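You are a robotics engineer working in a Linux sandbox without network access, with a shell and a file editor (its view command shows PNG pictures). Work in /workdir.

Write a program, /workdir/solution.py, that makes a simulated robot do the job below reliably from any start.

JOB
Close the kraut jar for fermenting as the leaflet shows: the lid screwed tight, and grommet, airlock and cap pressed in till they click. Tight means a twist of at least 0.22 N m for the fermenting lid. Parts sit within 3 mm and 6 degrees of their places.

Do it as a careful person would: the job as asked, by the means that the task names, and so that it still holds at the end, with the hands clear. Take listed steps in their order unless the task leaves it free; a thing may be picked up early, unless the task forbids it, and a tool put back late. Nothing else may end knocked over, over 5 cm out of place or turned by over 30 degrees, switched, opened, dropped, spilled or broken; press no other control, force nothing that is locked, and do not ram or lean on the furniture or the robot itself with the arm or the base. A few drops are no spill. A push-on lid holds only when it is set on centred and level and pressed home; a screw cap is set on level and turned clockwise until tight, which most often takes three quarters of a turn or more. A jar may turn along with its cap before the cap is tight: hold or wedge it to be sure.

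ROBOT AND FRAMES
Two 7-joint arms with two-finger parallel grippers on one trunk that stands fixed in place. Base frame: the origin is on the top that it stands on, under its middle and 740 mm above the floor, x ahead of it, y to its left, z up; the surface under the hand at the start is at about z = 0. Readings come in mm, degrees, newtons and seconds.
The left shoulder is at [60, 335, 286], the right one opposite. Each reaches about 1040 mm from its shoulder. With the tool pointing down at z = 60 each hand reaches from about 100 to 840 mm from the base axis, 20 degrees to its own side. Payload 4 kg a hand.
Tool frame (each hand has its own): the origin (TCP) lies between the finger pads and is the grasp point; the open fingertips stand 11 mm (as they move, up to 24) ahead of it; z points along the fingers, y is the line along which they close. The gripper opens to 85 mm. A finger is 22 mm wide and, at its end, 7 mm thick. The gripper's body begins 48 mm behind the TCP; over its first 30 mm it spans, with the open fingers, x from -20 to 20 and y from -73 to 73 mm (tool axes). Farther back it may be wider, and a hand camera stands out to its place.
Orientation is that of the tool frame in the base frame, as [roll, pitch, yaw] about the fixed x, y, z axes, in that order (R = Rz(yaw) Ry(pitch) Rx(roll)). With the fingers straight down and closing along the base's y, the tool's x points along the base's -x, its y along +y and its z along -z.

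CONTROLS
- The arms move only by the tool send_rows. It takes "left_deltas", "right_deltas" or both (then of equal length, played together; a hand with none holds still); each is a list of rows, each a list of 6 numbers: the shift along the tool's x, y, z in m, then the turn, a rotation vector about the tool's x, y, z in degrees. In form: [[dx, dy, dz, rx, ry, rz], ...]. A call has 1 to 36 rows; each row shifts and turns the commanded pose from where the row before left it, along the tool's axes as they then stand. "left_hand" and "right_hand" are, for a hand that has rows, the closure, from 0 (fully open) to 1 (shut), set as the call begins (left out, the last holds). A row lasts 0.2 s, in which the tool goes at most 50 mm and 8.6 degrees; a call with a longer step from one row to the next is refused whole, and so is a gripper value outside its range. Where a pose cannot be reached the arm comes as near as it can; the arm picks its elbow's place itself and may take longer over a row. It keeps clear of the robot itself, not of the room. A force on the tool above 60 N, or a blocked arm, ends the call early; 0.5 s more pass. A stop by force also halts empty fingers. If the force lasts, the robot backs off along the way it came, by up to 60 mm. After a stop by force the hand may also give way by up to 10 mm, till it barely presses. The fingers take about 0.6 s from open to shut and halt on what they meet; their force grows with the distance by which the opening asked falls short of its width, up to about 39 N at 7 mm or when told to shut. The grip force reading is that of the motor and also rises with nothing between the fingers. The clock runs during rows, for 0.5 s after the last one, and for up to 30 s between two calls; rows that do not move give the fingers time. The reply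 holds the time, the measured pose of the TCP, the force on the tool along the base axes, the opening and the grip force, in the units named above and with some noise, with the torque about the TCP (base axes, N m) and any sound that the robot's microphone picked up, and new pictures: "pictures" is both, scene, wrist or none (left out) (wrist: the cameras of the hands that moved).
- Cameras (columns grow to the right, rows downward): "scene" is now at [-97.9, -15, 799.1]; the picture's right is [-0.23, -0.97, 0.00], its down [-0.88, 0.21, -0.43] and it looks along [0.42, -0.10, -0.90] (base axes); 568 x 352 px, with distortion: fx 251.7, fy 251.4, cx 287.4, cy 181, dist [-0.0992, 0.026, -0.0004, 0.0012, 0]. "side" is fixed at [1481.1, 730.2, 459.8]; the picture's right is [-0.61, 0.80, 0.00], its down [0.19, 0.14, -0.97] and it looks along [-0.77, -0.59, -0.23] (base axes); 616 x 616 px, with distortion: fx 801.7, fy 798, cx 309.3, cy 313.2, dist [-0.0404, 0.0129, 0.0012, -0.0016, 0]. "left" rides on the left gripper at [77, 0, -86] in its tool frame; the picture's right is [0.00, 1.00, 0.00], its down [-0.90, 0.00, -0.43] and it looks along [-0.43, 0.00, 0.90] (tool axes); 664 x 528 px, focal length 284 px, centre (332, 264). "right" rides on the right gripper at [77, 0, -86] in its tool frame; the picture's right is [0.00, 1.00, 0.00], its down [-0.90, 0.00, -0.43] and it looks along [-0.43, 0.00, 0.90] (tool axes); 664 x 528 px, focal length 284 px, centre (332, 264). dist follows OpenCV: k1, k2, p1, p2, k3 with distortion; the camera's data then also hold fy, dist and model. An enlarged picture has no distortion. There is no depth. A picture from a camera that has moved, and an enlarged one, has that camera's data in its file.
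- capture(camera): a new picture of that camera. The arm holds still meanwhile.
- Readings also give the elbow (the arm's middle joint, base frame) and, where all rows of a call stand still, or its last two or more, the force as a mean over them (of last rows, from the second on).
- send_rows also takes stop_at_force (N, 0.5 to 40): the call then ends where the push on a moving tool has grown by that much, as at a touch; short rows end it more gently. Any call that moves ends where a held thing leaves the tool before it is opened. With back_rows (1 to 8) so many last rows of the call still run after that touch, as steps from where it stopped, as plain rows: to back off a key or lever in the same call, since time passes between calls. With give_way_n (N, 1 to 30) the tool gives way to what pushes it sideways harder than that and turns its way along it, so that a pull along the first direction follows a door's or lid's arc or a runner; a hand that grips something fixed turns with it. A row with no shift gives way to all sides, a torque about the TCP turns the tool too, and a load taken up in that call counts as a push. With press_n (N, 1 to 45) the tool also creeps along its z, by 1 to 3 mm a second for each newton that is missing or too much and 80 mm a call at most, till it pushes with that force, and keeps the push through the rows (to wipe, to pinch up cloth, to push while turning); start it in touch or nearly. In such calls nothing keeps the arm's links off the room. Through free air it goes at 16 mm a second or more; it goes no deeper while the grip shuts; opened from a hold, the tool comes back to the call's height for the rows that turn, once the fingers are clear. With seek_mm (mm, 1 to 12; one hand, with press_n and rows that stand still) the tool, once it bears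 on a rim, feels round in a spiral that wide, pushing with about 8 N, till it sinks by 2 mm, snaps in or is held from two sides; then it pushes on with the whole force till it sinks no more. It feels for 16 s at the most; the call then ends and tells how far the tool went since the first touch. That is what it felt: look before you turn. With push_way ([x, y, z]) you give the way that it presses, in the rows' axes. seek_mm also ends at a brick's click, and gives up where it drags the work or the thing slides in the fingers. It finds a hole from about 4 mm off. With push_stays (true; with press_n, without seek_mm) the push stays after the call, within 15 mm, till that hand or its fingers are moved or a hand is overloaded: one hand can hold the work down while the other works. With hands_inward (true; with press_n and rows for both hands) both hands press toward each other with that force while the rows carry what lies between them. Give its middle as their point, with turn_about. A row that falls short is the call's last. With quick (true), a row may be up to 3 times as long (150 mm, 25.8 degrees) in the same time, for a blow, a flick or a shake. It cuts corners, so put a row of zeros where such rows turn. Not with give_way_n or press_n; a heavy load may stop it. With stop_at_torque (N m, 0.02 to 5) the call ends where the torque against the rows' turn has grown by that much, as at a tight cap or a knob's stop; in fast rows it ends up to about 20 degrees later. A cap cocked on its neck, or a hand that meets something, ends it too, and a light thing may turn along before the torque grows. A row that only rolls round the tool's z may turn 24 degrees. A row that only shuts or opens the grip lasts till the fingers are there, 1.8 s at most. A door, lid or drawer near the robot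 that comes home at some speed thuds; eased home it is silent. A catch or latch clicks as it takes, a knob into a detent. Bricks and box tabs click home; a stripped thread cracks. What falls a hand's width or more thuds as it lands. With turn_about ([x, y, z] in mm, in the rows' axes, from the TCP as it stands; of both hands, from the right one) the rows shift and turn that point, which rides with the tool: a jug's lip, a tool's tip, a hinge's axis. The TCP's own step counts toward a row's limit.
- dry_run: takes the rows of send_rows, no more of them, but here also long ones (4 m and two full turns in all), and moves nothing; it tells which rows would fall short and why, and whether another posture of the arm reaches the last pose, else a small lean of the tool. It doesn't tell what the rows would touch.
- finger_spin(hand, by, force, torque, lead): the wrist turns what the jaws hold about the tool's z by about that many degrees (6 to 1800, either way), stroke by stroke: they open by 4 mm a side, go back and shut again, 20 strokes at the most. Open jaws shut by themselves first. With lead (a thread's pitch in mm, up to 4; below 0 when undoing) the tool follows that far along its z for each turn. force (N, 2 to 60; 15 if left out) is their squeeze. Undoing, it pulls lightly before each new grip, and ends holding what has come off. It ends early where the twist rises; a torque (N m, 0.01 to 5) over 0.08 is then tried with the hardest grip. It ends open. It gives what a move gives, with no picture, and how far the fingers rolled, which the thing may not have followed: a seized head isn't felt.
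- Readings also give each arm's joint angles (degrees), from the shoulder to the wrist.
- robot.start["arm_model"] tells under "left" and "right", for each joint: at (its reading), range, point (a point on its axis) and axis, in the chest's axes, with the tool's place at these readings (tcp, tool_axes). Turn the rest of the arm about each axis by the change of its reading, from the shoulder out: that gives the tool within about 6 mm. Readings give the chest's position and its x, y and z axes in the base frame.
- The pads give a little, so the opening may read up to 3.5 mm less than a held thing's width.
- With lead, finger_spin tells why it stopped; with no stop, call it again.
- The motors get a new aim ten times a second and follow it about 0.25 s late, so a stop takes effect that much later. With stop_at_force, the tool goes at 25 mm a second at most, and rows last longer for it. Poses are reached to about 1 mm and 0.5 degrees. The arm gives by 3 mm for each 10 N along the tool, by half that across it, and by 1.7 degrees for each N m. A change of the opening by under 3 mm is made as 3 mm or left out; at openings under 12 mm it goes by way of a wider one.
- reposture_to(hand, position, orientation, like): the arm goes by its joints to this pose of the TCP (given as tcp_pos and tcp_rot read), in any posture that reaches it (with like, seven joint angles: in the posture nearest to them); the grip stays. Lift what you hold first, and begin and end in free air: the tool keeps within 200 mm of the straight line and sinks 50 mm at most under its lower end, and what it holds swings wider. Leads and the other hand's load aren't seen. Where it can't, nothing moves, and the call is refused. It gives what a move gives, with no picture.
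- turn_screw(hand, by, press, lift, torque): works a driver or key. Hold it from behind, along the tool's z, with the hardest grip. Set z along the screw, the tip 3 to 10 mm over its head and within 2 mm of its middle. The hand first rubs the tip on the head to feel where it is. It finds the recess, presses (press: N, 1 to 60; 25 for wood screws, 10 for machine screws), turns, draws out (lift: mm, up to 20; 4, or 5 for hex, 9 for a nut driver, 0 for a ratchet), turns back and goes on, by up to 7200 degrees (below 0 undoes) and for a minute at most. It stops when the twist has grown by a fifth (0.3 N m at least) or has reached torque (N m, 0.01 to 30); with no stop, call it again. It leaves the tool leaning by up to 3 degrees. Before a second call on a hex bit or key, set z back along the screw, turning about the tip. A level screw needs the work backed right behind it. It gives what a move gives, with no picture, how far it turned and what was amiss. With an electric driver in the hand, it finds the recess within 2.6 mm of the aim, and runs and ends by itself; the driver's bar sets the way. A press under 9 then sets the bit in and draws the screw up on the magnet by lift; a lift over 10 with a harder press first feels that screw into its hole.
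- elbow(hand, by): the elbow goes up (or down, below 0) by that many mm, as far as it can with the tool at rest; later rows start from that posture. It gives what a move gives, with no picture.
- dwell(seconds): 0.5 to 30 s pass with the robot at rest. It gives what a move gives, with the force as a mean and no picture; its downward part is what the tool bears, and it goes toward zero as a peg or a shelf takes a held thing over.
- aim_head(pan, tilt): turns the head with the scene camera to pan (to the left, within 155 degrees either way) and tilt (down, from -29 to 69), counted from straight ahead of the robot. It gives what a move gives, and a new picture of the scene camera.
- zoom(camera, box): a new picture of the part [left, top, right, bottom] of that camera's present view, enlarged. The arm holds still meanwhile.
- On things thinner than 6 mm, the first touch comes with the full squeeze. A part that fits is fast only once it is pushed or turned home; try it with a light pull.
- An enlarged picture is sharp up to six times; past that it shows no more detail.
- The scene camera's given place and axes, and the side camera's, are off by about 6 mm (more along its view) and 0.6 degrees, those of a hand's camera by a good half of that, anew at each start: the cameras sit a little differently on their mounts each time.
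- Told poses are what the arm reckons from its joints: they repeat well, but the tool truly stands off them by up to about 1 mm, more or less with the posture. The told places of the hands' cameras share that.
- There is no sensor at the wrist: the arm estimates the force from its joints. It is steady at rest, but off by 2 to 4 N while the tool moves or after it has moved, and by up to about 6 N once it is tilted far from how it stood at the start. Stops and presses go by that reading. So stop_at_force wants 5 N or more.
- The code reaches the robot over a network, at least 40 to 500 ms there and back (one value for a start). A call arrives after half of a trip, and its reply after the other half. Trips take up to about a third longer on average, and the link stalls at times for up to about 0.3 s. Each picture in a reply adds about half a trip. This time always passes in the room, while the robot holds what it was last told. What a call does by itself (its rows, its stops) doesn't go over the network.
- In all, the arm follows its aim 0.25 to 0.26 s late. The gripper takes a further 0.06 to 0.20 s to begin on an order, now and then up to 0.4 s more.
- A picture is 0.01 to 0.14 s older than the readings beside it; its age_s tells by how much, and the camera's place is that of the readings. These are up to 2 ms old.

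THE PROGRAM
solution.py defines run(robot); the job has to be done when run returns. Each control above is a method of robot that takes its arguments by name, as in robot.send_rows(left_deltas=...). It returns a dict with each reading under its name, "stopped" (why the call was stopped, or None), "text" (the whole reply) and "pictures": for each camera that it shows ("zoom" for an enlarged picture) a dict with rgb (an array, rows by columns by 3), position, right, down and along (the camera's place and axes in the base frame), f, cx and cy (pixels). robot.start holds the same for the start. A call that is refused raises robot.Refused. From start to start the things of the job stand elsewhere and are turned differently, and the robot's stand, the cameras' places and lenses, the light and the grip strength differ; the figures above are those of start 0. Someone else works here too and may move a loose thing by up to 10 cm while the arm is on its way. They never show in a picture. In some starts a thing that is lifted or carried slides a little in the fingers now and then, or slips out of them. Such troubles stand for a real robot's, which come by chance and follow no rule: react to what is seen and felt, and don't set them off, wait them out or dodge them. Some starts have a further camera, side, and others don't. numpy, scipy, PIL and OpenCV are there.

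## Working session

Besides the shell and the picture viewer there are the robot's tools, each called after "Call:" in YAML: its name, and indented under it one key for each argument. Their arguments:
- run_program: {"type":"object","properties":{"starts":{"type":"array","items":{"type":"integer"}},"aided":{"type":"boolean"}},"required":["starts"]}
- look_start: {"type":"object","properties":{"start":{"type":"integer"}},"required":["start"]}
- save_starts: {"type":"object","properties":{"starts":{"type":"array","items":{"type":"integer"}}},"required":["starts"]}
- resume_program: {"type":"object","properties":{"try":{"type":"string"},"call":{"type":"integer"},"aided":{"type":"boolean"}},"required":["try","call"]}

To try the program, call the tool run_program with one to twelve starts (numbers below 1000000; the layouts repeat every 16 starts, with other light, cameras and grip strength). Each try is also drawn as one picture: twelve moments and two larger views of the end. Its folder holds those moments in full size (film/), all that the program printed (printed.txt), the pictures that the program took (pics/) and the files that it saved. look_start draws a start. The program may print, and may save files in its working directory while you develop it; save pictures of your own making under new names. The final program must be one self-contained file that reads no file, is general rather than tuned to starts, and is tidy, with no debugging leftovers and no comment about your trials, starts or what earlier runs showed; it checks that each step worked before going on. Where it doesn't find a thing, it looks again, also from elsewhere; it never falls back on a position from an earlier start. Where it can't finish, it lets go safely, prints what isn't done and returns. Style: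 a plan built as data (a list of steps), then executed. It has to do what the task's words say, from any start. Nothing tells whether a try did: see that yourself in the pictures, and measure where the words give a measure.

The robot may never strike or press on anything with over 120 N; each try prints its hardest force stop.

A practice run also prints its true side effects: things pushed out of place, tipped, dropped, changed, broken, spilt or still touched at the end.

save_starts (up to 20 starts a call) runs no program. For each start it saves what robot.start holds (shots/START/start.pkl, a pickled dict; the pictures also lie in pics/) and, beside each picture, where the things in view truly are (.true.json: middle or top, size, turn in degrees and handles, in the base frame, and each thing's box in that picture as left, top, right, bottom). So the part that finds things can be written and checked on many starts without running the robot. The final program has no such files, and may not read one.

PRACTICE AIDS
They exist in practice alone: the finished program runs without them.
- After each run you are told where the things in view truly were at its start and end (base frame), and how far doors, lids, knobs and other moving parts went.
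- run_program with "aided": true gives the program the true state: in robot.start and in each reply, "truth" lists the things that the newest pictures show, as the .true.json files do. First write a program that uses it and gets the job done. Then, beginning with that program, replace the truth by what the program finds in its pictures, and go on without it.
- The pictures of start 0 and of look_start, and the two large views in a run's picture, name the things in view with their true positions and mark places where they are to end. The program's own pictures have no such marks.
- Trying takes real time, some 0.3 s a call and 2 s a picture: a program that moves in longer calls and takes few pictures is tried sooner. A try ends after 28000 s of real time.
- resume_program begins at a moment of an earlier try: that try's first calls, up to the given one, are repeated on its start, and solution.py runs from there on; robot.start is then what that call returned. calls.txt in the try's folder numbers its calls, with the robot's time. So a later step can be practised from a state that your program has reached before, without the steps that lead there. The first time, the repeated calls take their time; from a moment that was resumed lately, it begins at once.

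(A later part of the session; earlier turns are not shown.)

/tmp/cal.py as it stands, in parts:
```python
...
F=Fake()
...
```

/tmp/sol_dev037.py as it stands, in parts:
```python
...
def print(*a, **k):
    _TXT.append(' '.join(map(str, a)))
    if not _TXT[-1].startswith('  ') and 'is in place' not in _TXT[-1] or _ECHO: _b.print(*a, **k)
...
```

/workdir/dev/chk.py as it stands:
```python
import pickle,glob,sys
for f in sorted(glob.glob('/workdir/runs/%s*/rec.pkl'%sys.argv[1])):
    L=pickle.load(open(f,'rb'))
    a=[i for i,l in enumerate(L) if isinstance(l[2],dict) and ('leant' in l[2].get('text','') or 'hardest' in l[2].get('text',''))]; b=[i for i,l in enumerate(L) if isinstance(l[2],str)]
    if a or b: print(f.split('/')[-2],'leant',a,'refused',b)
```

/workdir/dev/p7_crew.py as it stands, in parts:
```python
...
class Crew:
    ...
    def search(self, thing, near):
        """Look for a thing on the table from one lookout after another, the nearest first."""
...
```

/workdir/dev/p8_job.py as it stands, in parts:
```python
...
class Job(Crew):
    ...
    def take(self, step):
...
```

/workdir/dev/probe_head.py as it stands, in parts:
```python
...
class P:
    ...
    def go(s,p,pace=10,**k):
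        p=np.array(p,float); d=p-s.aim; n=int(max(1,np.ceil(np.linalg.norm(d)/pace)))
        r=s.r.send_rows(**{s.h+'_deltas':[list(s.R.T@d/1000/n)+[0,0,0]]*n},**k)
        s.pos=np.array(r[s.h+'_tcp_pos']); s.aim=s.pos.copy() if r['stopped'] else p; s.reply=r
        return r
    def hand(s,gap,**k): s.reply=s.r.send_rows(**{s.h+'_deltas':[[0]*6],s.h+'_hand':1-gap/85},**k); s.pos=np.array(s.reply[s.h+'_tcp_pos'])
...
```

Call:
run_program:
  starts: [98,104,115,116,117,118,119,120]

```text
start 98: the program ran to its end; ended at 746 s after 286 calls; force stops 0; side effects: none; picture: runs/044_start98/film.png
truly, at the start (base frame, mm): stemmed press plate middle [156.0, -2.0, 20.0], turned -41.0 degrees; stoneware weight middle [255.0, -212.0, 13.0], turned -164.0 degrees; lip seal middle [392.0, 104.0, 6.0], turned 79.0 degrees; airlock bell middle [363.0, -13.0, 16.0], turned 103.0 degrees; fermenting lid middle [167.0, 173.0, 19.0], turned -111.0 degrees; rubber grommet middle [614.0, -91.0, 10.0], turned 88.0 degrees; airlock cup middle [662.0, -370.0, 19.0], turned 147.0 degrees; airlock cap middle [516.0, -11.0, 7.0], turned -49.0 degrees; square kraut jar middle [404.0, -107.0, 68.0], turned -45.0 degrees; airlock block middle [553.0, -185.0, 12.0], turned -45.0 degrees; fermenting jar leaflet middle [447.0, 310.0, 133.0], turned -44.0 degrees
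truly, at the end (base frame, mm): stemmed press plate middle [405.0, -108.0, 105.0], turned -85.0 degrees; stoneware weight middle [405.0, -107.0, 102.0], turned -148.0 degrees; lip seal middle [404.0, -108.0, 132.0], turned 81.0 degrees; airlock bell middle [363.0, -13.0, 16.0], turned 103.0 degrees; fermenting lid middle [404.0, -107.0, 141.0], turned 35.0 degrees; rubber grommet middle [-13.0, -277.0, 14.0], turned -159.0 degrees; airlock cup middle [662.0, -370.0, 19.0], turned 147.0 degrees; airlock cap middle [516.0, -11.0, 7.0], turned -49.0 degrees; fermenting jar leaflet middle [447.0, 310.0, 133.0], turned -44.0 degrees; square kraut jar middle [404.0, -107.0, 68.0], turned -43.0 degrees
grommet: the grommet left the fingers
grommet: the grommet left the fingers
grommet: there is no way to take the grommet
grommet: there is no way to take the grommet
there is no way to take the grommet
not done: grommet, cup, bell, cap
calls 287 robot t 746.0 cpu 126 heard [(245, 'thud')]

start 104: the program ran to its end; ended at 702 s after 341 calls; force stops 0; side effects: none; picture: runs/044_start104/film.png
truly, at the start (base frame, mm): stemmed press plate middle [463.0, 46.0, 20.0], turned -153.0 degrees; stoneware weight middle [512.0, -49.0, 13.0], turned 139.0 degrees; lip seal middle [656.0, 103.0, 6.0], turned -82.0 degrees; airlock bell middle [483.0, -127.0, 16.0], turned -52.0 degrees; fermenting lid middle [738.0, -147.0, 19.0], turned 36.0 degrees; rubber grommet middle [227.0, 30.0, 10.0], turned -104.0 degrees; airlock cup middle [400.0, 151.0, 19.0], turned -99.0 degrees; airlock cap middle [125.0, -40.0, 7.0], turned 16.0 degrees; fermenting jar leaflet middle [630.0, -360.0, 133.0], turned 179.0 degrees; square kraut jar middle [388.0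, -60.0, 68.0], turned 180.0 degrees; airlock block middle [228.0, -110.0, 12.0], turned 180.0 degrees
truly, at the end (base frame, mm): stemmed press plate middle [387.0, -61.0, 105.0], turned 147.0 degrees; stoneware weight middle [388.0, -61.0, 102.0], turned 164.0 degrees; lip seal middle [389.0, -61.0, 132.0], turned -110.0 degrees; airlock bell middle [389.0, -61.0, 201.0], turned -27.0 degrees; fermenting lid middle [388.0, -60.0, 141.0], turned -124.0 degrees; rubber grommet middle [388.0, -61.0, 160.0], turned -134.0 degrees; airlock cup middle [388.0, -61.0, 185.0], turned -170.0 degrees; airlock cap middle [388.0, -61.0, 217.0], turned 46.0 degrees; square kraut jar middle [388.0, -60.0, 68.0], turned -179.0 degrees; airlock block middle [228.0, -110.0, 12.0], turned 180.0 degrees
the jar is closed
calls 342 robot t 701.9 cpu 63 heard [(214, 'snap'), (262, 'snap'), (316, 'pop'), (317, 'snap'), (332, 'snap')]

start 115: the program ran to its end; ended at 726 s after 369 calls; force stops 0; side effects: none; picture: runs/044_start115/film.png
truly, at the start (base frame, mm): stemmed press plate middle [224.0, 75.0, 20.0], turned -64.0 degrees; stoneware weight middle [133.0, -157.0, 13.0], turned -95.0 degrees; lip seal middle [411.0, 117.0, 6.0], turned -28.0 degrees; airlock bell middle [239.0, -255.0, 16.0], turned -85.0 degrees; fermenting lid middle [192.0, 248.0, 19.0], turned -20.0 degrees; rubber grommet middle [239.0, -115.0, 10.0], turned -17.0 degrees; airlock cup middle [492.0, -292.0, 19.0], turned 146.0 degrees; airlock cap middle [687.0, -162.0, 7.0], turned -137.0 degrees; fermenting jar leaflet middle [432.0, 339.0, 133.0], turned -46.0 degrees; square kraut jar middle [334.0, -37.0, 68.0], turned -45.0 degrees; airlock block middle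 [482.0, -115.0, 12.0], turned -45.0 degrees
truly, at the end (base frame, mm): stemmed press plate middle [333.0, -37.0, 105.0], turned -94.0 degrees; stoneware weight middle [333.0, -38.0, 102.0], turned -83.0 degrees; lip seal middle [334.0, -38.0, 132.0], turned -87.0 degrees; airlock bell middle [333.0, -37.0, 201.0], turned -23.0 degrees; fermenting lid middle [334.0, -37.0, 141.0], turned 124.0 degrees; rubber grommet middle [334.0, -37.0, 160.0], turned 15.0 degrees; airlock cup middle [334.0, -37.0, 185.0], turned -69.0 degrees; airlock cap middle [334.0, -37.0, 217.0], turned -123.0 degrees; fermenting jar leaflet middle [432.0, 339.0, 133.0], turned -46.0 degrees; square kraut jar middle [334.0, -37.0, 68.0], turned -45.0 degrees
cap: it stands on a rim
the jar is closed
calls 370 robot t 725.8 cpu 75 heard [(220, 'snap'), (272, 'snap'), (360, 'snap')]

start 116: the program ran to its end; ended at 852 s after 377 calls; force stops 0; side effects: none; picture: runs/044_start116/film.png
truly, at the start (base frame, mm): stemmed press plate middle [537.0, 110.0, 20.0], turned -8.0 degrees; stoneware weight middle [622.0, 31.0, 13.0], turned 27.0 degrees; lip seal middle [630.0, -179.0, 6.0], turned -48.0 degrees; airlock bell middle [426.0, 138.0, 16.0], turned 64.0 degrees; fermenting lid middle [802.0, -106.0, 19.0], turned 118.0 degrees; rubber grommet middle [320.0, -18.0, 10.0], turned 119.0 degrees; airlock cup middle [384.0, -180.0, 19.0], turned -20.0 degrees; airlock cap middle [151.0, -4.0, 7.0], turned 41.0 degrees; square kraut jar middle [438.0, -60.0, 68.0], turned 180.0 degrees; airlock block middle [278.0, -110.0, 12.0], turned 180.0 degrees; fermenting jar leaflet middle [660.0, -374.0, 133.0], turned -179.0 degrees
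truly, at the end (base frame, mm): stemmed press plate middle [437.0, -61.0, 105.0], turned -24.0 degrees; stoneware weight middle [438.0, -61.0, 102.0], turned 15.0 degrees; lip seal middle [438.0, -60.0, 132.0], turned -38.0 degrees; airlock bell middle [439.0, -61.0, 201.0], turned 52.0 degrees; fermenting lid middle [438.0, -60.0, 141.0], turned -54.0 degrees; rubber grommet middle [438.0, -60.0, 160.0], turned 94.0 degrees; airlock cup middle [438.0, -60.0, 185.0], turned 161.0 degrees; airlock cap middle [438.0, -60.0, 217.0], turned 57.0 degrees; airlock block middle [278.0, -110.0, 12.0], turned 180.0 degrees; square kraut jar middle [438.0, -60.0, 68.0], turned -180.0 degrees
seal: the seal left the fingers
the jar is closed
calls 378 robot t 851.5 cpu 70 heard [(247, 'snap'), (300, 'snap'), (368, 'snap')]

start 117: the program ran to its end; ended at 868 s after 400 calls; force stops 0; side effects: none; picture: runs/044_start117/film.png
truly, at the start (base frame, mm): stemmed press plate middle [316.0, 97.0, 20.0], turned -103.0 degrees; stoneware weight middle [493.0, 101.0, 13.0], turned 75.0 degrees; lip seal middle [599.0, 67.0, 6.0], turned -40.0 degrees; airlock bell middle [412.0, 110.0, 16.0], turned 94.0 degrees; fermenting lid middle [450.0, -139.0, 19.0], turned 45.0 degrees; rubber grommet middle [180.0, -247.0, 10.0], turned -168.0 degrees; airlock cup middle [194.0, -179.0, 19.0], turned 163.0 degrees; airlock cap middle [151.0, -39.0, 7.0], turned -82.0 degrees; fermenting jar leaflet middle [641.0, -329.0, 133.0], turned 180.0 degrees; square kraut jar middle [438.0, -10.0, 68.0], turned 180.0 degrees; airlock block middle [263.0, -88.0, 12.0], turned 162.0 degrees
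truly, at the end (base frame, mm): stemmed press plate middle [439.0, -9.0, 105.0], turned -146.0 degrees; stoneware weight middle [439.0, -10.0, 102.0], turned 75.0 degrees; lip seal middle [438.0, -10.0, 132.0], turned -56.0 degrees; airlock bell middle [439.0, -10.0, 201.0], turned 81.0 degrees; fermenting lid middle [438.0, -10.0, 141.0], turned -127.0 degrees; rubber grommet middle [438.0, -10.0, 160.0], turned -147.0 degrees; airlock cup middle [438.0, -10.0, 185.0], turned -93.0 degrees; airlock cap middle [438.0, -10.0, 217.0], turned -48.0 degrees; airlock block middle [263.0, -88.0, 12.0], turned 162.0 degrees
the jar is closed
calls 401 robot t 867.5 cpu 75 heard [(267, 'snap'), (323, 'snap'), (391, 'snap')]

start 118: the program ran to its end; ended at 772 s after 381 calls; force stops 0; side effects: none; picture: runs/044_start118/film.png
truly, at the start (base frame, mm): stemmed press plate middle [438.0, -156.0, 20.0], turned -120.0 degrees; stoneware weight middle [564.0, 8.0, 13.0], turned 100.0 degrees; lip seal middle [428.0, 220.0, 6.0], turned -47.0 degrees; airlock bell middle [119.0, 7.0, 16.0], turned 105.0 degrees; fermenting lid middle [799.0, -47.0, 19.0], turned 119.0 degrees; rubber grommet middle [128.0, 123.0, 10.0], turned 111.0 degrees; airlock cup middle [203.0, -110.0, 19.0], turned -168.0 degrees; airlock cap middle [199.0, 14.0, 7.0], turned 103.0 degrees; square kraut jar middle [438.0, -10.0, 68.0], turned 180.0 degrees; airlock block middle [278.0, -60.0, 12.0], turned 180.0 degrees; fermenting jar leaflet middle [731.0, -267.0, 133.0], turned 170.0 degrees
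truly, at the end (base frame, mm): stemmed press plate middle [438.0, -10.0, 105.0], turned -118.0 degrees; stoneware weight middle [438.0, -10.0, 102.0], turned 97.0 degrees; lip seal middle [438.0, -10.0, 132.0], turned -77.0 degrees; airlock bell middle [436.0, -9.0, 201.0], turned 73.0 degrees; fermenting lid middle [438.0, -10.0, 141.0], turned -44.0 degrees; rubber grommet middle [438.0, -10.0, 160.0], turned 71.0 degrees; airlock cup middle [438.0, -10.0, 185.0], turned -169.0 degrees; airlock cap middle [438.0, -10.0, 217.0], turned 73.0 degrees; airlock block middle [278.0, -60.0, 12.0], turned 180.0 degrees
weight: the fingers shut to 0 mm and not on the weight
weight: it is no longer where it was
the jar is closed
calls 382 robot t 771.6 cpu 72 heard [(258, 'snap'), (304, 'snap'), (372, 'snap')]

start 119: the program ran to its end; ended at 754 s after 361 calls; force stops 0; side effects: none; picture: runs/044_start119/film.png
truly, at the start (base frame, mm): stemmed press plate middle [478.0, 188.0, 20.0], turned 165.0 degrees; stoneware weight middle [448.0, 100.0, 13.0], turned 160.0 degrees; lip seal middle [556.0, -165.0, 6.0], turned -84.0 degrees; airlock bell middle [412.0, -116.0, 16.0], turned -3.0 degrees; fermenting lid middle [698.0, -13.0, 19.0], turned 40.0 degrees; rubber grommet middle [360.0, -213.0, 10.0], turned 0.0 degrees; airlock cup middle [163.0, -17.0, 19.0], turned -70.0 degrees; airlock cap middle [353.0, 133.0, 7.0], turned -91.0 degrees; square kraut jar middle [438.0, -10.0, 68.0], turned 180.0 degrees; fermenting jar leaflet middle [627.0, -342.0, 133.0], turned -180.0 degrees; airlock block middle [278.0, -60.0, 12.0], turned 180.0 degrees
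truly, at the end (base frame, mm): stemmed press plate middle [438.0, -11.0, 105.0], turned 152.0 degrees; stoneware weight middle [437.0, -11.0, 102.0], turned 137.0 degrees; lip seal middle [438.0, -10.0, 132.0], turned -51.0 degrees; airlock bell middle [438.0, -10.0, 201.0], turned 26.0 degrees; fermenting lid middle [438.0, -10.0, 141.0], turned -129.0 degrees; rubber grommet middle [438.0, -10.0, 160.0], turned 30.0 degrees; airlock cup middle [438.0, -10.0, 185.0], turned 84.0 degrees; airlock cap middle [438.0, -10.0, 217.0], turned -106.0 degrees
cup: the cup left the fingers
the jar is closed
calls 362 robot t 753.9 cpu 71 heard [(212, 'snap'), (231, 'thud'), (284, 'snap'), (352, 'snap')]

start 120: the program ran to its end; ended at 825 s after 399 calls; force stops 0; side effects: none; picture: runs/044_start120/film.png
truly, at the start (base frame, mm): stemmed press plate middle [463.0, 46.0, 20.0], turned -153.0 degrees; stoneware weight middle [512.0, -49.0, 13.0], turned 139.0 degrees; lip seal middle [656.0, 103.0, 6.0], turned -82.0 degrees; airlock bell middle [483.0, -127.0, 16.0], turned -52.0 degrees; fermenting lid middle [738.0, -147.0, 19.0], turned 36.0 degrees; rubber grommet middle [227.0, 30.0, 10.0], turned -104.0 degrees; airlock cup middle [400.0, 151.0, 19.0], turned -99.0 degrees; airlock cap middle [125.0, -40.0, 7.0], turned 16.0 degrees; fermenting jar leaflet middle [630.0, -360.0, 133.0], turned 179.0 degrees; square kraut jar middle [388.0, -60.0, 68.0], turned 180.0 degrees; airlock block middle [228.0, -110.0, 12.0], turned 180.0 degrees
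truly, at the end (base frame, mm): stemmed press plate middle [388.0, -59.0, 105.0], turned -138.0 degrees; stoneware weight middle [389.0, -60.0, 102.0], turned 121.0 degrees; lip seal middle [388.0, -60.0, 132.0], turned -95.0 degrees; airlock bell middle [389.0, -60.0, 201.0], turned -28.0 degrees; fermenting lid middle [388.0, -60.0, 141.0], turned -122.0 degrees; rubber grommet middle [388.0, -60.0, 160.0], turned -135.0 degrees; airlock cup middle [388.0, -60.0, 185.0], turned -172.0 degrees; airlock cap middle [388.0, -60.0, 217.0], turned 56.0 degrees; square kraut jar middle [388.0, -60.0, 68.0], turned -180.0 degrees; airlock block middle [228.0, -110.0, 12.0], turned 180.0 degrees
weight: the weight left the fingers
lid: the fingers shut to 0 mm and not on the lid
lid: it is no longer where it was
the jar is closed
calls 400 robot t 824.8 cpu 65 heard [(279, 'snap'), (323, 'snap'), (390, 'snap')]
```

```bash
cd /workdir
python dev/chk.py 044; ls runs/044_start98; grep -n "" runs/044_start98/trace.txt | sed -n '/lid is in place/,$p' | cut -c1-220 | head -70
```

```text
calls.txt
film
film.png
pics
printed.txt
rec.pkl
solution.py
trace.txt
59:the lid is in place
60:  #192 t461 plan grommet right cost 2 lean 0 open 46 [23. 49.  0. 66. -0. 65.  7.]
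61:  #195 t466 measure right grommet 0.93 [613.  -92.3   0. ] tilt 0.0 change [1.  1.3 0. ]
62:  #198 t474 grip grommet 18.5 40.3 [613.1 -92.6  36.4] [ 0.   0.1 36.4]
63:     #199 send_rows [612.3, -92.5, 118.8] F [2.0, -0.7, -1.4] gap 0.0   stopped in row 3 (right hand): the held thing left the tool; the commanded pose is now the
64:grommet: the grommet left the fingers
65:  #212 t512 make sure grommet [576.6 -92.8  10. ] [574.  -89.8  20. ] tilt 180.0
66:  #212 t512 plan grommet right cost 20 lean 45 open 40 [  50.   69.    0.   45.   36.   94. -131.]
67:  #215 t527 measure right grommet 0.80 [574.8 -90.3  20. ] tilt 180.0 change [0.6 0.3 0. ]
68:  #218 t534 grip grommet 18.5 44.1 [572.4 -80.3  26.3] [ 2.8 -0.  11.7]
69:  #220 t535 in hand grommet 0.74 slid [-10.    0.3  10.8] tipped [ 0.2  0.7 -1.4] gap 17.8
70:  #225 t548 in hand grommet 0.79 slid [-0.   0.2 -0.9] tipped [ 0.1 -1.7 -0.2] gap 17.5
71:     #228 send_rows [246.2, 22.3, 25.2] F [3.1, 0.1, 2.5] gap 17.5   stopped in row 8 (right hand): the force on the tool changed by as much as was asked; the 
72:  #230 t557 set down
73:  #230 t557 plan grommet left cost 8 lean 30 open 46 [88. 40.  0. 98. 24. 65. 32.]
74:  #236 t572 measure left grommet 0.90 [240.9  18.9  14. ] tilt 90.0 change [ 9.1 10.3  0. ]
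75:  #236 t572 plan grommet left cost 5 lean 30 open 46 [ 88.  39.   0. 101.  25.  63.  33.]
76:  #239 t577 measure left grommet 0.91 [240.8  18.8  14. ] tilt 90.0 change [-0.1 -0.1  0. ]
77:  #242 t584 grip grommet 17.5 43.8 [222.    0.2  32.7] [-13.5  -0.   29.4]
78:  #244 t585 in hand grommet 0.81 slid [-1.1  1.9  1.2] tipped [-2.8 -1.5  1.4] gap 17.5
79:     #245 reposture_to [223.1, -8.8, 243.0] F [-1.1, -1.3, -0.8] gap 0.0 thud  stopped (left hand): the held thing left the tool; the commanded pose is now the measured 
80:grommet: the grommet left the fingers
81:  #259 t640 make sure grommet [ -15.  -277.7   14. ] [ -18.8 -268.5   14. ] tilt 90.0
82:grommet: there is no way to take the grommet
83:  #272 t683 make sure grommet [ -15.7 -278.2   14. ] [ -19.  -268.6   14. ] tilt 90.0
84:grommet: there is no way to take the grommet
85:  #285 t728 make sure grommet [ -15.7 -278.5   14. ] [ -18.9 -268.7   14. ] tilt 90.0
86:there is no way to take the grommet
87:not done: grommet, cup, bell, cap
```

```bash
cd /workdir; grep -n "" runs/044_start104/trace.txt | sed -n '/bell is in place/,$p' | cut -c1-220 | head -50; echo; grep -n "" runs/044_start115/trace.txt | sed -n '/bell is in place/,$p' | cut -c1-220 | head -50
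```

```text
99:the bell is in place
100:  #296 t622 plan cap left cost 24 lean 15 open 64 [ 67.  32.   0. 107. -15.  51. -42.]
101:  #300 t631 measure left cap 0.85 [123.6 -39.3   0. ] tilt 0.0 change [-0.4 -1.7  0. ]
102:  #303 t638 grip cap 46.8 49.3 [125.9 -39.6  26.6] [ 4.7 -0.  26.3]
103:  #307 t645 in hand cap 0.94 slid [ 0.2 -0.7  1.3] tipped [-0.6  0.4 -0. ] gap 46.8
104:  #309 t647 measure left cup 0.89 [387.3 -60.4 150. ] tilt 0.2 change [-0.9 -0.4 -0.8]
105:  #312 t649 in hand cap 0.92 slid [-0.1 -0.3 -0.2] tipped [ 0.1 -0.1 -0.1] gap 46.8
106:     #314 send_rows [390.5, -60.5, 245.6] F [0.9, 1.6, 1.8] gap 46.8   stopped in row 7 (left hand): the force on the tool changed by as much as was asked; the c
107:     #315 send_rows press 9 [390.2, -60.3, 244.9] F [-0.2, 3.2, 9.4] gap 46.8   
108:     #316 send_rows press 9 [390.3, -60.9, 237.8] F [0.6, 3.6, 3.9] gap 46.8 pop  
109:     #317 send_rows [389.8, -60.5, 238.1] F [0.4, 1.4, 1.1] gap 57.3 snap  
110:  #324 t668 inspect cap 0.80 [387.4 -60.  210.9] tilt 0.9 from jar [ 0.1 -1.3]
111:     #329 send_rows press 9 [387.5, -60.3, 247.9] F [-1.5, 1.4, 10.4] gap 0.0   
112:     #330 send_rows press 13 [387.3, -60.3, 247.8] F [-0.7, 1.9, 13.4] gap 0.0   
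113:     #331 send_rows press 17 [387.4, -60.0, 247.8] F [-0.9, 1.0, 16.9] gap 0.0   
114:     #332 send_rows press 21 [387.0, -59.8, 246.3] F [-1.0, 1.6, 21.7] gap 0.0 snap  
115:     #333 send_rows press 12.6 [387.0, -60.0, 246.5] F [-0.4, 1.3, 14.0] gap 0.0   
116:     #334 send_rows press 6 [387.3, -60.2, 246.7] F [-0.6, 1.5, 6.2] gap 0.0   
117:  #340 t697 inspect cap 0.81 [387.6 -59.9 209.8] tilt 0.7 from jar [ 0.2 -1.1]
118:the cap is in place
119:the jar is closed

103:the bell is in place
104:  #309 t636 plan cap right cost 6 lean 0 open 64 [15. 56. -0. 53.  0. 71. 30.]
105:  #314 t645 measure right cap 0.83 [ 686.8 -162.5    0. ] tilt 0.0 change [ 3. -0.  0.]
106:  #317 t652 grip cap 46.6 42.4 [ 686.4 -162.    24.6] [-0.1  0.  24.6]
107:  #321 t656 in hand cap 0.91 slid [-0.4  0.1  1. ] tipped [ 0.1  0.1 -0. ] gap 46.6
108:  #323 t658 measure right cup 0.88 [334.4 -37.2 150.7] tilt 0.4 change [ 0.3 -1.3  0.9]
109:  #326 t660 in hand cap 0.93 slid [-0.1  0.1  0.1] tipped [-0.  0. -0.] gap 46.6
110:     #328 send_rows [334.9, -36.3, 244.3] F [0.8, 1.5, 0.0] gap 46.6   stopped in row 7 (right hand): the force on the tool changed by as much as was asked; the 
111:     #329 send_rows press 9 [335.0, -35.9, 243.8] F [0.9, 1.6, 9.3] gap 46.6   
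112:     #330 send_rows press 9 [335.1, -35.6, 243.5] F [0.7, 1.8, 9.1] gap 46.6   
113:     #331 send_rows press 9 [335.0, -35.6, 243.5] F [0.7, 1.8, 9.0] gap 46.6   
114:cap: it stands on a rim
115:  #334 t670 in hand cap 0.92 slid [-0.  -0.2 -0.1] tipped [ 0.2 -2.4  0. ] gap 46.6
116:  #336 t671 measure right cup 0.89 [333.9 -37.8 150.5] tilt 0.3 change [-0.4 -0.7 -0.1]
117:  #339 t673 in hand cap 0.93 slid [-0.4 -0.  -0.3] tipped [-0.1 -0.4 -0. ] gap 46.6
118:     #341 send_rows [333.6, -38.0, 242.9] F [0.9, 0.5, 0.9] gap 46.6   stopped in row 7 (right hand): the force on the tool changed by as much as was asked; the 
119:     #342 send_rows press 9 [334.0, -37.5, 235.9] F [-1.7, -1.0, 5.3] gap 46.6   
120:  #350 t689 inspect cap 0.76 [333.9 -36.4 211.5] tilt 0.9 from jar [0.3 0.2]
121:     #355 send_rows press 9 [333.9, -36.4, 248.0] F [-0.2, 0.0, 9.3] gap 0.0   
122:     #356 send_rows press 13 [333.9, -36.5, 247.8] F [-0.6, 0.4, 12.8] gap 0.0   
123:     #357 send_rows press 17 [334.0, -36.4, 247.7] F [-1.4, -0.4, 17.0] gap 0.0   
124:     #358 send_rows press 21 [333.5, -36.5, 247.4] F [0.1, 0.8, 21.7] gap 0.0   
125:     #359 send_rows press 25 [333.5, -36.5, 247.3] F [-0.2, 0.2, 25.5] gap 0.0   
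126:     #360 send_rows press 29 [333.5, -36.7, 246.5] F [-0.6, -0.3, 29.4] gap 0.0 snap  
127:     #361 send_rows press 17.4 [333.7, -36.6, 246.7] F [-0.5, 0.1, 18.0] gap 0.0   
128:     #362 send_rows press 6 [333.8, -36.5, 247.0] F [-0.3, 1.1, 5.4] gap 0.0   
129:  #368 t721 inspect cap 0.84 [333.7 -36.7 210. ] tilt 1.3 from jar [ 0.1 -0.1]
130:the cap is in place
131:the jar is closed
```

```bash
cd /workdir; cat > /tmp/capstat.py <<'E'
import glob,re,sys
for f in sorted(glob.glob('/workdir/runs/0[34]*/trace.txt')):
    t=open(f).read()
    if 'the bell is in place' not in t: continue
    t=t.split('the bell is in place')[1]
    L=t.split('\n')
    out=[]
    for l in L:
        if 'inspect cap' in l: 
            out.append('| insp '+re.sub(r'.*cap ','',l)); break
        m=re.search(r'send_rows (press \S+ )?\[(.*?)\] F \[(.*?)\] gap (\S+) ?(snap|pop|snap, pop)?',l)
        if m: 
            p=[float(x) for x in m[2].split(',')]; F=[float(x) for x in m[3].split(',')]
            out.append('%s%.1f,%.1f,%.1f F%.0f,%.0f %s;'%('P' if m[1] else 'T',p[0]%10,p[1]%10,p[2],F[0],F[1],m[5] or ''))
        if 'plan cap' in l: out.append(re.search(r'(right|left)',l)[1][0]+re.search(r'lean (\d+)',l)[1])
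        if 'rim' in l: out.append('RIM')
    print(f.split('/')[-2][:12].replace('_start',' '),' '.join(out)[:230])
E
python /tmp/capstat.py
```

```text
035 101 l0 T8.9,1.5,242.9 F-2,-0 ; P9.0,1.2,237.2 F-4,-0 ; | insp 0.92 [437.8  -8.3 211. ] tilt 0.6 from jar [0.2 0.1]
035 107 r0 T8.8,0.4,243.6 F0,1 ; P8.5,0.2,237.5 F1,-1 ; | insp 0.82 [437.7 -10.3 210.9] tilt 1.5 from jar [-0.3 -0.4]
035 108 r0 T8.0,9.1,229.9 F-2,-2 ; | insp 0.91 [438.6 -10.  212.2] tilt 0.6 from jar [ 0. -0.]
035 109 r15 T7.4,0.2,245.1 F-2,-0 ; P7.6,0.2,244.1 F-4,-2 ; P7.3,9.8,237.7 F-5,-3 ; | insp 0.90 [438.4  -9.3 211.2] tilt 0.2 from jar [-0.2  0.1]
035 111 r0 T7.6,9.4,235.9 F-0,1 ; | insp 0.88 [387.3 -60.  211.3] tilt 0.4 from jar [ 0.3 -0.6]
036 100 r15 T0.4,9.8,246.1 F0,0 ; P0.2,9.7,245.4 F-1,-1 ; P9.9,9.4,237.8 F-2,-1 ; | insp 0.88 [438.  -60.6 211.2] tilt 0.7 from jar [0.1 0.1]
036 102 r0 T8.3,9.6,235.7 F-2,0 ; | insp 0.88 [438.3 -10.4 211.7] tilt 0.5 from jar [ 0.2 -0.1]
036 105 l15 T5.7,1.5,245.1 F-3,1 ; P5.6,1.3,237.5 F-7,5 ; | insp 0.88 [438.1  -8.6 211.5] tilt 1.0 from jar [ 0.2 -0.3]
036 110 l15 T0.8,0.5,237.4 F-2,-2 ; | insp 0.89 [389.9 -60.  211.4] tilt 0.4 from jar [ 0.3 -0.2]
036 96 r0 | insp 0.71 [386.9 -58.6 212.3] tilt 1.4 from jar [-0.3  0.8]
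036 97 r0 T7.5,0.2,235.2 F1,-1 ; | insp 0.92 [388.1 -60.  211.1] tilt 0.4 from jar [-0.   0.4]
037 103 l0 T8.7,9.7,235.8 F-1,1 ; | insp 0.74 [438.4 -11.5 211.7] tilt 0.8 from jar [ 0.5 -0.9]
037 104 l15 T0.0,0.0,237.7 F0,1 ; | insp 0.88 [387.3 -59.3 210.2] tilt 0.6 from jar [ 0.2 -0.2]
037 106 l0 | insp 0.90 [438.4 -11.6 210.6] tilt 0.8 from jar [ 0.1 -0.6]
037 112 r0 T8.4,0.4,235.7 F0,-0 ; | insp 0.87 [388.5 -59.8 211.4] tilt 0.6 from jar [0.1 0.1]
037 113 r0 T9.7,1.3,235.7 F-1,-2 ; | insp 0.90 [390.  -58.8 211.4] tilt 0.7 from jar [-0.   0.1]
037 114 r0 T3.8,1.6,236.3 F-1,-1 ; | insp 0.93 [ 404.2 -108.3  211.8] tilt 0.6 from jar [0.5 0.4]
037 115 r0 r0 T6.4,2.0,244.1 F2,1 ; P6.9,2.2,244.1 F1,2 ; P6.8,2.2,244.1 F2,2 ; P6.8,2.5,244.0 F0,1 ; RIM T6.9,1.8,244.4 F1,1 ; P7.0,2.0,244.3 F0,0 ; P7.1,2.1,244.3 F0,0 ; P7.2,2.2,244.3 F0,1 ; RIM l0 | insp 0.87 [332.  -36.4 209.6] tilt 
037 99 r0 | insp 0.92 [333.  -36.  210.8] tilt 0.2 from jar [-0.5  0.6]
044 104 l15 T0.5,9.5,245.6 F1,2 ; P0.2,9.7,244.9 F-0,3 ; P0.3,9.1,237.8 F1,4 pop; T9.8,9.5,238.1 F0,1 snap; | insp 0.80 [387.4 -60.  210.9] tilt 0.9 from jar [ 0.1 -1.3]
044 115 r0 T4.9,3.7,244.3 F1,2 ; P5.0,4.1,243.8 F1,2 ; P5.1,4.4,243.5 F1,2 ; P5.0,4.4,243.5 F1,2 ; RIM T3.6,2.0,242.9 F1,0 ; P4.0,2.5,235.9 F-2,-1 ; | insp 0.76 [333.9 -36.4 211.5] tilt 0.9 from jar [0.3 0.2]
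044 116 l0 T7.8,9.9,236.1 F-0,2 ; | insp 0.81 [437.8 -61.  211. ] tilt 1.0 from jar [-0.3  0. ]
044 117 l0 | insp 0.90 [439.4  -9.9 210.8] tilt 1.6 from jar [-0.1  0.1]
044 118 r0 | insp 0.82 [437.9  -9.5 211.5] tilt 0.4 from jar [0. 0.]
044 119 l0 T7.2,0.1,233.2 F-2,2 ; | insp 0.92 [437.1 -10.7 211.9] tilt 0.8 from jar [-0.  -0.2]
044 120 l15 T0.2,1.4,237.7 F-0,0 ; | insp 0.91 [387.8 -59.1 210.9] tilt 0.4 from jar [-0.1 -0.6]
```

```bash
cd /workdir/dev; cat mkprobe.py probe_head.py calls.py; cat ../runs/043*/solution.py | tail -40; python calls.py 044_start104 305 318
```

```text
"""mkprobe.py RUN a b marks... : solution.py that repeats calls a+1..b (no pictures) and prints the truth after the marked calls"""
import sys,pickle,glob
L=pickle.load(open(glob.glob('/workdir/runs/%s*'%sys.argv[1])[0]+'/rec.pkl','rb'))
a,b=int(sys.argv[2]),int(sys.argv[3]); marks=list(map(int,sys.argv[4:]))
calls=[(i,L[i][0],L[i][1]) for i in range(a+1,b+1) if not isinstance(L[i][2],str)]
open('/workdir/solution.py','w').write('''
CALLS=%r
MARKS=%r
def show(robot,i,h):
    r=robot.capture(camera='scene'); t={x['name'].split()[-1]:x for x in r['truth']}
    r=robot.capture(camera=h); t.update({x['name'].split()[-1]:x for x in r['truth']})
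    print(i,*['%%s %%s y%%s t%%s'%%(n,t[n]['centre'],t[n]['yaw'],t[n]['tilt']) for n in('plate','weight','jar','lid') if n in t])
def run(robot):
    h='right'
    show(robot,'start',h)
    for i,n,k in CALLS:
        h=k.get('hand') or k.get('camera') or ('left' if 'left_deltas' in k else 'right')
        if n not in('zoom','capture'): r=getattr(robot,n)(**k)
        if i in MARKS: show(robot,i,h)
'''%(calls,marks))
import numpy as np
from scipy.spatial.transform import Rotation as Ro
np.set_printoptions(precision=1,suppress=True,linewidth=200)
class P:
    def __init__(s,robot,h,p,rot):
        s.r,s.h=robot,h; s.aim=np.array(p,float); s.R=Ro.from_euler('xyz',rot,degrees=True).as_matrix(); s.last=None
    def go(s,p,pace=10,**k):
        p=np.array(p,float); d=p-s.aim; n=int(max(1,np.ceil(np.linalg.norm(d)/pace)))
        r=s.r.send_rows(**{s.h+'_deltas':[list(s.R.T@d/1000/n)+[0,0,0]]*n},**k)
        s.pos=np.array(r[s.h+'_tcp_pos']); s.aim=s.pos.copy() if r['stopped'] else p; s.reply=r
        return r
    def hand(s,gap,**k): s.reply=s.r.send_rows(**{s.h+'_deltas':[[0]*6],s.h+'_hand':1-gap/85},**k); s.pos=np.array(s.reply[s.h+'_tcp_pos'])
    def roll(s,deg):
        s.r.send_rows(**{s.h+'_deltas':[[0,0,0,0,0,deg/2]]*2}); s.R=s.R@Ro.from_euler('z',deg,degrees=True).as_matrix()
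    def see(s,label,extra=('lid',)):
        r=s.reply if s.reply.get('pictures') else s.r.capture(camera='scene')
        t={x['name'].split()[-1]:x for x in r['truth']}
        off=(np.array(t['plate']['centre'])-t['jar']['centre'])[:2]; d=off-(off if s.last is None else s.last); s.last=off
        print(label,'kick',d,'at',off,*[t[e]['centre'][2] for e in extra+('jar',) if e in t],s.pos,s.reply.get('heard') or '')
import sys,pickle,glob,numpy as np
from scipy.spatial.transform import Rotation as Ro
np.set_printoptions(precision=2,suppress=True,linewidth=200)
L=pickle.load(open(glob.glob('/workdir/runs/%s*'%sys.argv[1])[0]+'/rec.pkl','rb'))
for i in range(int(sys.argv[2]),int(sys.argv[3])+1):
    n,k,r=L[i]
    if isinstance(r,str) or n in('zoom','capture'): print(i,n,r if isinstance(r,str) else ''); continue
    h=k.get('hand') or ('left' if 'left_deltas' in k or k.get('camera')=='left' else 'right')
    R=Ro.from_euler('xyz',r[h+'_tcp_rot'],degrees=True).as_matrix(); rows=k.get(h+'_deltas')
    print(i,n[:5],h[0],r['t'],r[h+'_tcp_pos'],'x',R[:,0],'z',R[:,2],'F',r[h+'_wrist_force'],'T',r[h+'_ft_torque'],'gap',r[h+'_finger_gap'],rows and len(rows),{a:b for a,b in k.items() if a in('press_n','stop_at_force',h+'_hand')},r.get('heard') or '',str(r.get('stopped') or '')[:60])
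import numpy as np
from scipy.spatial.transform import Rotation as Ro
np.set_printoptions(precision=1,suppress=True,linewidth=200)
class P:
    def __init__(s,robot,h,p,rot):
        s.r,s.h=robot,h; s.aim=np.array(p,float); s.R=Ro.from_euler('xyz',rot,degrees=True).as_matrix(); s.last=None
    def go(s,p,pace=10,**k):
        p=np.array(p,float); d=p-s.aim; n=int(max(1,np.ceil(np.linalg.norm(d)/pace)))
        r=s.r.send_rows(**{s.h+'_deltas':[list(s.R.T@d/1000/n)+[0,0,0]]*n},**k)
        s.pos=np.array(r[s.h+'_tcp_pos']); s.aim=s.pos.copy() if r['stopped'] else p; s.reply=r
        return r
    def hand(s,gap,**k): s.reply=s.r.send_rows(**{s.h+'_deltas':[[0]*6],s.h+'_hand':1-gap/85},**k); s.pos=np.array(s.reply[s.h+'_tcp_pos'])
    def roll(s,deg):
        s.r.send_rows(**{s.h+'_deltas':[[0,0,0,0,0,deg/2]]*2}); s.R=s.R@Ro.from_euler('z',deg,degrees=True).as_matrix()
    def see(s,label,extra=('lid',)):
        r=s.reply if s.reply.get('pictures') else s.r.capture(camera='scene')
        t={x['name'].split()[-1]:x for x in r['truth']}
        off=(np.array(t['plate']['centre'])-t['jar']['centre'])[:2]; d=off-(off if s.last is None else s.last); s.last=off
        print(label,'kick',d,'at',off,*[t[e]['centre'][2] for e in extra+('jar',) if e in t],s.pos,s.reply.get('heard') or '')

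DROP=3
def run(robot):
    b=P(robot,'right',[387.9, -62.4, 190.9],[-179.8, -0.2, 30.3]); c=np.array([387.7,-61.2])
    b.go([*c,186],pictures='scene'); b.see('start')
    for off in [(0,-1.5),(0,1.5),(1.5,0),(-1.5,0),(0,0)]*2:
        b.go([*(c+off),186])
        if DROP:
            b.go([*(c+off),173+DROP],pace=2,stop_at_force=6); b.hand(56,pictures='scene'); b.see(str(off))
            b.go([*c,173]); b.hand(0)
        else:
            b.go([*(c+off),168],pace=2,stop_at_force=6,pictures='scene'); b.see(str(off))
        b.roll(-8); b.go([*c,186],pace=4); b.roll(8)
305 repos l 642.5 [143.7, -45.8, 256.4] x [ 0.93 -0.25 -0.26] z [-0.25  0.07 -0.96] F [0.6, 1.2, 0.5] T [-0.06, 0.05, -0.11] gap 46.8 None {}  
306 repos l 644.6 [389.3, -58.0, 291.1] x [ 0.93  0.24 -0.26] z [-0.25 -0.07 -0.97] F [0.5, 1.2, -0.4] T [-0.15, 0.05, -0.07] gap 46.8 None {}  
307 zoom 
308 send_ l 646.9 [332.9, -75.3, 272.2] x [ 0.93  0.25 -0.27] z [-0.26 -0.06 -0.96] F [1.1, 1.3, 1.2] T [0.0, -0.1, -0.21] gap 46.8 3 {}  
309 zoom 
310 send_ l 648.2 [390.4, -60.7, 269.2] x [ 0.93  0.25 -0.27] z [-0.26 -0.06 -0.96] F [0.4, 0.9, -0.4] T [-0.2, -0.14, -0.05] gap 46.8 2 {}  
311 send_ l 649.4 [390.3, -60.4, 255.4] x [ 0.93  0.25 -0.27] z [-0.26 -0.06 -0.96] F [-0.5, 0.5, 1.0] T [0.24, -0.15, -0.05] gap 46.8 3 {'stop_at_force': 8}  
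312 zoom 
313 send_ l 650.7 [390.5, -60.3, 253.8] x [ 0.93  0.25 -0.27] z [-0.26 -0.06 -0.96] F [0.4, 0.2, -0.3] T [0.18, -0.17, 0.06] gap 46.8 2 {'stop_at_force': 8}  
314 send_ l 652.7 [390.5, -60.5, 245.6] x [ 0.93  0.25 -0.27] z [-0.26 -0.06 -0.96] F [0.9, 1.6, 1.8] T [-0.04, -0.18, -0.15] gap 46.8 10 {'stop_at_force': 6}  stopped in row 7 (left hand): the force on the tool changed 
315 send_ l 654.4 [390.2, -60.3, 244.9] x [ 0.93  0.25 -0.27] z [-0.26 -0.06 -0.96] F [-0.2, 3.2, 9.4] T [0.1, -0.03, -0.16] gap 46.8 5 {'press_n': 9}  
316 send_ l 656.0 [390.3, -60.9, 237.8] x [ 0.93  0.25 -0.26] z [-0.26 -0.06 -0.96] F [0.6, 3.6, 3.9] T [-0.04, 0.18, 0.13] gap 46.8 5 {'press_n': 9} pop 
317 send_ l 658.0 [389.8, -60.5, 238.1] x [ 0.93  0.25 -0.27] z [-0.26 -0.06 -0.96] F [0.4, 1.4, 1.1] T [0.0, 0.07, -0.08] gap 57.3 1 {'left_hand': 0.33176470588235296} snap 
318 send_ l 659.2 [390.3, -60.3, 296.4] x [ 0.93  0.25 -0.26] z [-0.26 -0.06 -0.96] F [1.9, 0.6, 0.4] T [-0.05, 0.08, -0.23] gap 57.3 3 {}  
```

```bash
cd /workdir/dev; cat probe_head.py > ../solution.py; cat >> ../solution.py <<'E'

def tr(b):
    r=b.r.capture(camera=b.h); t={x['name'].split()[-1]:x for x in r['truth']}
    return np.array(t['cap']['centre']),t['cap']['tilt'],np.array(t['cup']['centre'])
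def run(robot):
    s=robot.start; b=P(robot,'left',s['left_tcp_pos'],s['left_tcp_rot']); b.go(b.aim+[0,0,3])
    for drop,off in [(d,o) for d in (2,) for o in [(0,0),(0,.8),(0,-.8),(.8,0),(-.8,0),(0,1.4),(1.4,0),(-1.4,0),(0,-1.4),(0,2),(2,0)]]:
        cap,tilt,cup=tr(b); held=b.pos-cap
        goal=np.r_[cup[:2]+off,220+6.5+drop]+held
        b.go(goal+[0,0,8]); b.go(goal,pace=2)
        c0,t0,cup=tr(b); b.hand(57); heard=b.reply.get('heard'); b.hand(57)
        c1,t1,cup1=tr(b)
        print(off,'before',(c0-cup)[:2],'z %.1f'%(c0[2]-6.5),t0,'after',(c1-cup1)[:2],'z %.1f'%(c1[2]-6.5),t1,heard or '')
        b.go(c1+held,pace=3); b.hand(0); h=b.reply.get('heard'); b.go(b.aim+[0,0,258-b.aim[2]],pace=3)
        if h or b.reply.get('heard'): print('  heard',h,b.reply.get('heard'))
E
```

```text
(no output)
```

Call:
resume_program:
  try: "044_start104"
  call: 312
  aided: true

```text
start 104: the program ran to its end; ended at 753 s after 111 calls; force stops 0; side effects: none; picture: runs/045_start104/film.png
truly, at the start (base frame, mm): stemmed press plate middle [463.0, 46.0, 20.0], turned -153.0 degrees; stoneware weight middle [512.0, -49.0, 13.0], turned 139.0 degrees; lip seal middle [656.0, 103.0, 6.0], turned -82.0 degrees; airlock bell middle [483.0, -127.0, 16.0], turned -52.0 degrees; fermenting lid middle [738.0, -147.0, 19.0], turned 36.0 degrees; rubber grommet middle [227.0, 30.0, 10.0], turned -104.0 degrees; airlock cup middle [400.0, 151.0, 19.0], turned -99.0 degrees; airlock cap middle [125.0, -40.0, 7.0], turned 16.0 degrees; fermenting jar leaflet middle [630.0, -360.0, 133.0], turned 179.0 degrees; square kraut jar middle [388.0, -60.0, 68.0], turned 180.0 degrees; airlock block middle [228.0, -110.0, 12.0], turned 180.0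 degrees
truly, at the end (base frame, mm): stemmed press plate middle [386.0, -56.0, 105.0], turned 147.0 degrees; stoneware weight middle [386.0, -55.0, 102.0], turned 164.0 degrees; lip seal middle [389.0, -61.0, 132.0], turned -110.0 degrees; airlock bell middle [389.0, -58.0, 201.0], turned -28.0 degrees; fermenting lid middle [388.0, -60.0, 141.0], turned -124.0 degrees; rubber grommet middle [388.0, -60.0, 160.0], turned -135.0 degrees; airlock cup middle [388.0, -60.0, 185.0], turned -171.0 degrees; airlock cap middle [388.0, -60.0, 218.0], turned 40.0 degrees; square kraut jar middle [388.0, -60.0, 68.0], turned -179.0 degrees; airlock block middle [228.0, -110.0, 12.0], turned 180.0 degrees; fermenting jar leaflet middle [630.0, -360.0, 133.0], turned 179.0 degrees
(0, 0) before [0. 0.] z 221.5 1 after [ 0. -1.] z 211.5 0 
(0, 0.8) before [0. 0.] z 222.5 0 after [0. 0.] z 211.5 0 
(0, -0.8) before [-1. -1.] z 222.5 0 after [ 0. -1.] z 211.5 0 
(0.8, 0) before [1. 0.] z 223.5 0 after [0. 0.] z 211.5 0 
(-0.8, 0) before [0. 0.] z 223.5 0 after [1. 0.] z 211.5 0 
  heard None snap
(0, 1.4) before [0. 0.] z 211.5 0 after [0. 0.] z 211.5 0 
(1.4, 0) before [0. 0.] z 211.5 0 after [0. 0.] z 211.5 0 
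(-1.4, 0) before [0. 0.] z 211.5 0 after [0. 0.] z 211.5 0 
(0, -1.4) before [0. 0.] z 211.5 0 after [0. 0.] z 211.5 0 
(0, 2) before [0. 0.] z 211.5 0 after [0. 0.] z 211.5 0 
(2, 0) before [0. 0.] z 211.5 0 after [0. 0.] z 211.5 0
```

```bash
cd /workdir/dev; cat probe_head.py > ../solution.py; cat >> ../solution.py <<'E'

def tr(b):
    r=b.r.capture(camera=b.h); t={x['name'].split()[-1]:x for x in r['truth']}
    return np.array(t['cap']['centre']),t['cap']['tilt'],np.array(t['cup']['centre'])
def run(robot):
    s=robot.start; b=P(robot,'left',s['left_tcp_pos'],s['left_tcp_rot']); b.go(b.aim+[0,0,3])
    home=np.array([390.3,-60.9]); lift=26.5
    for off in [(0,0),(0,1.5),(1.5,0),(-1.5,0),(0,-1.5),(0,2.2),(2.2,0),(-2.2,0),(0,-3),(3,0)]:
        goal=np.r_[home+off,222+lift]
        b.go(goal+[0,0,8]); b.go(goal,pace=2); p=b.pos
        c0,t0,cup=tr(b); b.hand(57); heard=b.reply.get('heard'); b.hand(57)
        c1,t1,cup1=tr(b)
        print(off,'tool',p[:2]-home,'before',(c0-cup)[:2],'z %.1f'%(c0[2]-6.5),t0,'after',(c1-cup1)[:2],'z %.1f'%(c1[2]-6.5),t1,heard or '')
        b.go(np.r_[home+(c1-cup1)[:2]*(t1>2),c1[2]-6.5+lift+1],pace=3); b.hand(0); h=b.reply.get('heard'); b.go(b.aim+[0,0,258-b.aim[2]],pace=3)
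        if h or b.reply.get('heard'): print('  heard',h,b.reply.get('heard')); break
E
```

```text
(no output)
```

Call:
resume_program:
  try: "044_start104"
  call: 312
  aided: true

```text
start 104: the program ran to its end; ended at 660 s after 10 calls; force stops 0; side effects: kraut cap is still touched; picture: runs/046_start104/film.png
truly, at the start (base frame, mm): stemmed press plate middle [463.0, 46.0, 20.0], turned -153.0 degrees; stoneware weight middle [512.0, -49.0, 13.0], turned 139.0 degrees; lip seal middle [656.0, 103.0, 6.0], turned -82.0 degrees; airlock bell middle [483.0, -127.0, 16.0], turned -52.0 degrees; fermenting lid middle [738.0, -147.0, 19.0], turned 36.0 degrees; rubber grommet middle [227.0, 30.0, 10.0], turned -104.0 degrees; airlock cup middle [400.0, 151.0, 19.0], turned -99.0 degrees; airlock cap middle [125.0, -40.0, 7.0], turned 16.0 degrees; fermenting jar leaflet middle [630.0, -360.0, 133.0], turned 179.0 degrees; square kraut jar middle [388.0, -60.0, 68.0], turned 180.0 degrees; airlock block middle [228.0, -110.0, 12.0], turned 180.0 degrees
truly, at the end (base frame, mm): stemmed press plate middle [387.0, -68.0, 105.0], turned 145.0 degrees; stoneware weight middle [388.0, -68.0, 102.0], turned 160.0 degrees; airlock bell middle [385.0, -39.0, 211.0], turned -49.0 degrees; fermenting lid middle [388.0, -60.0, 141.0], turned -125.0 degrees; rubber grommet middle [385.0, -43.0, 170.0], turned -145.0 degrees; airlock cup middle [384.0, -42.0, 195.0], turned 180.0 degrees; airlock cap middle [391.0, -65.0, 224.0], turned 16.0 degrees; square kraut jar middle [388.0, -60.0, 68.0], turned 180.0 degrees; airlock block middle [228.0, -110.0, 12.0], turned 180.0 degrees; fermenting jar leaflet middle [630.0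, -360.0, 133.0], turned 179.0 degrees
(0, 0) tool [-0.1 -0.5] before [ 1. -2.] z 221.5 1 after [ 2. -3.] z 215.5 19 
  heard pop None
```

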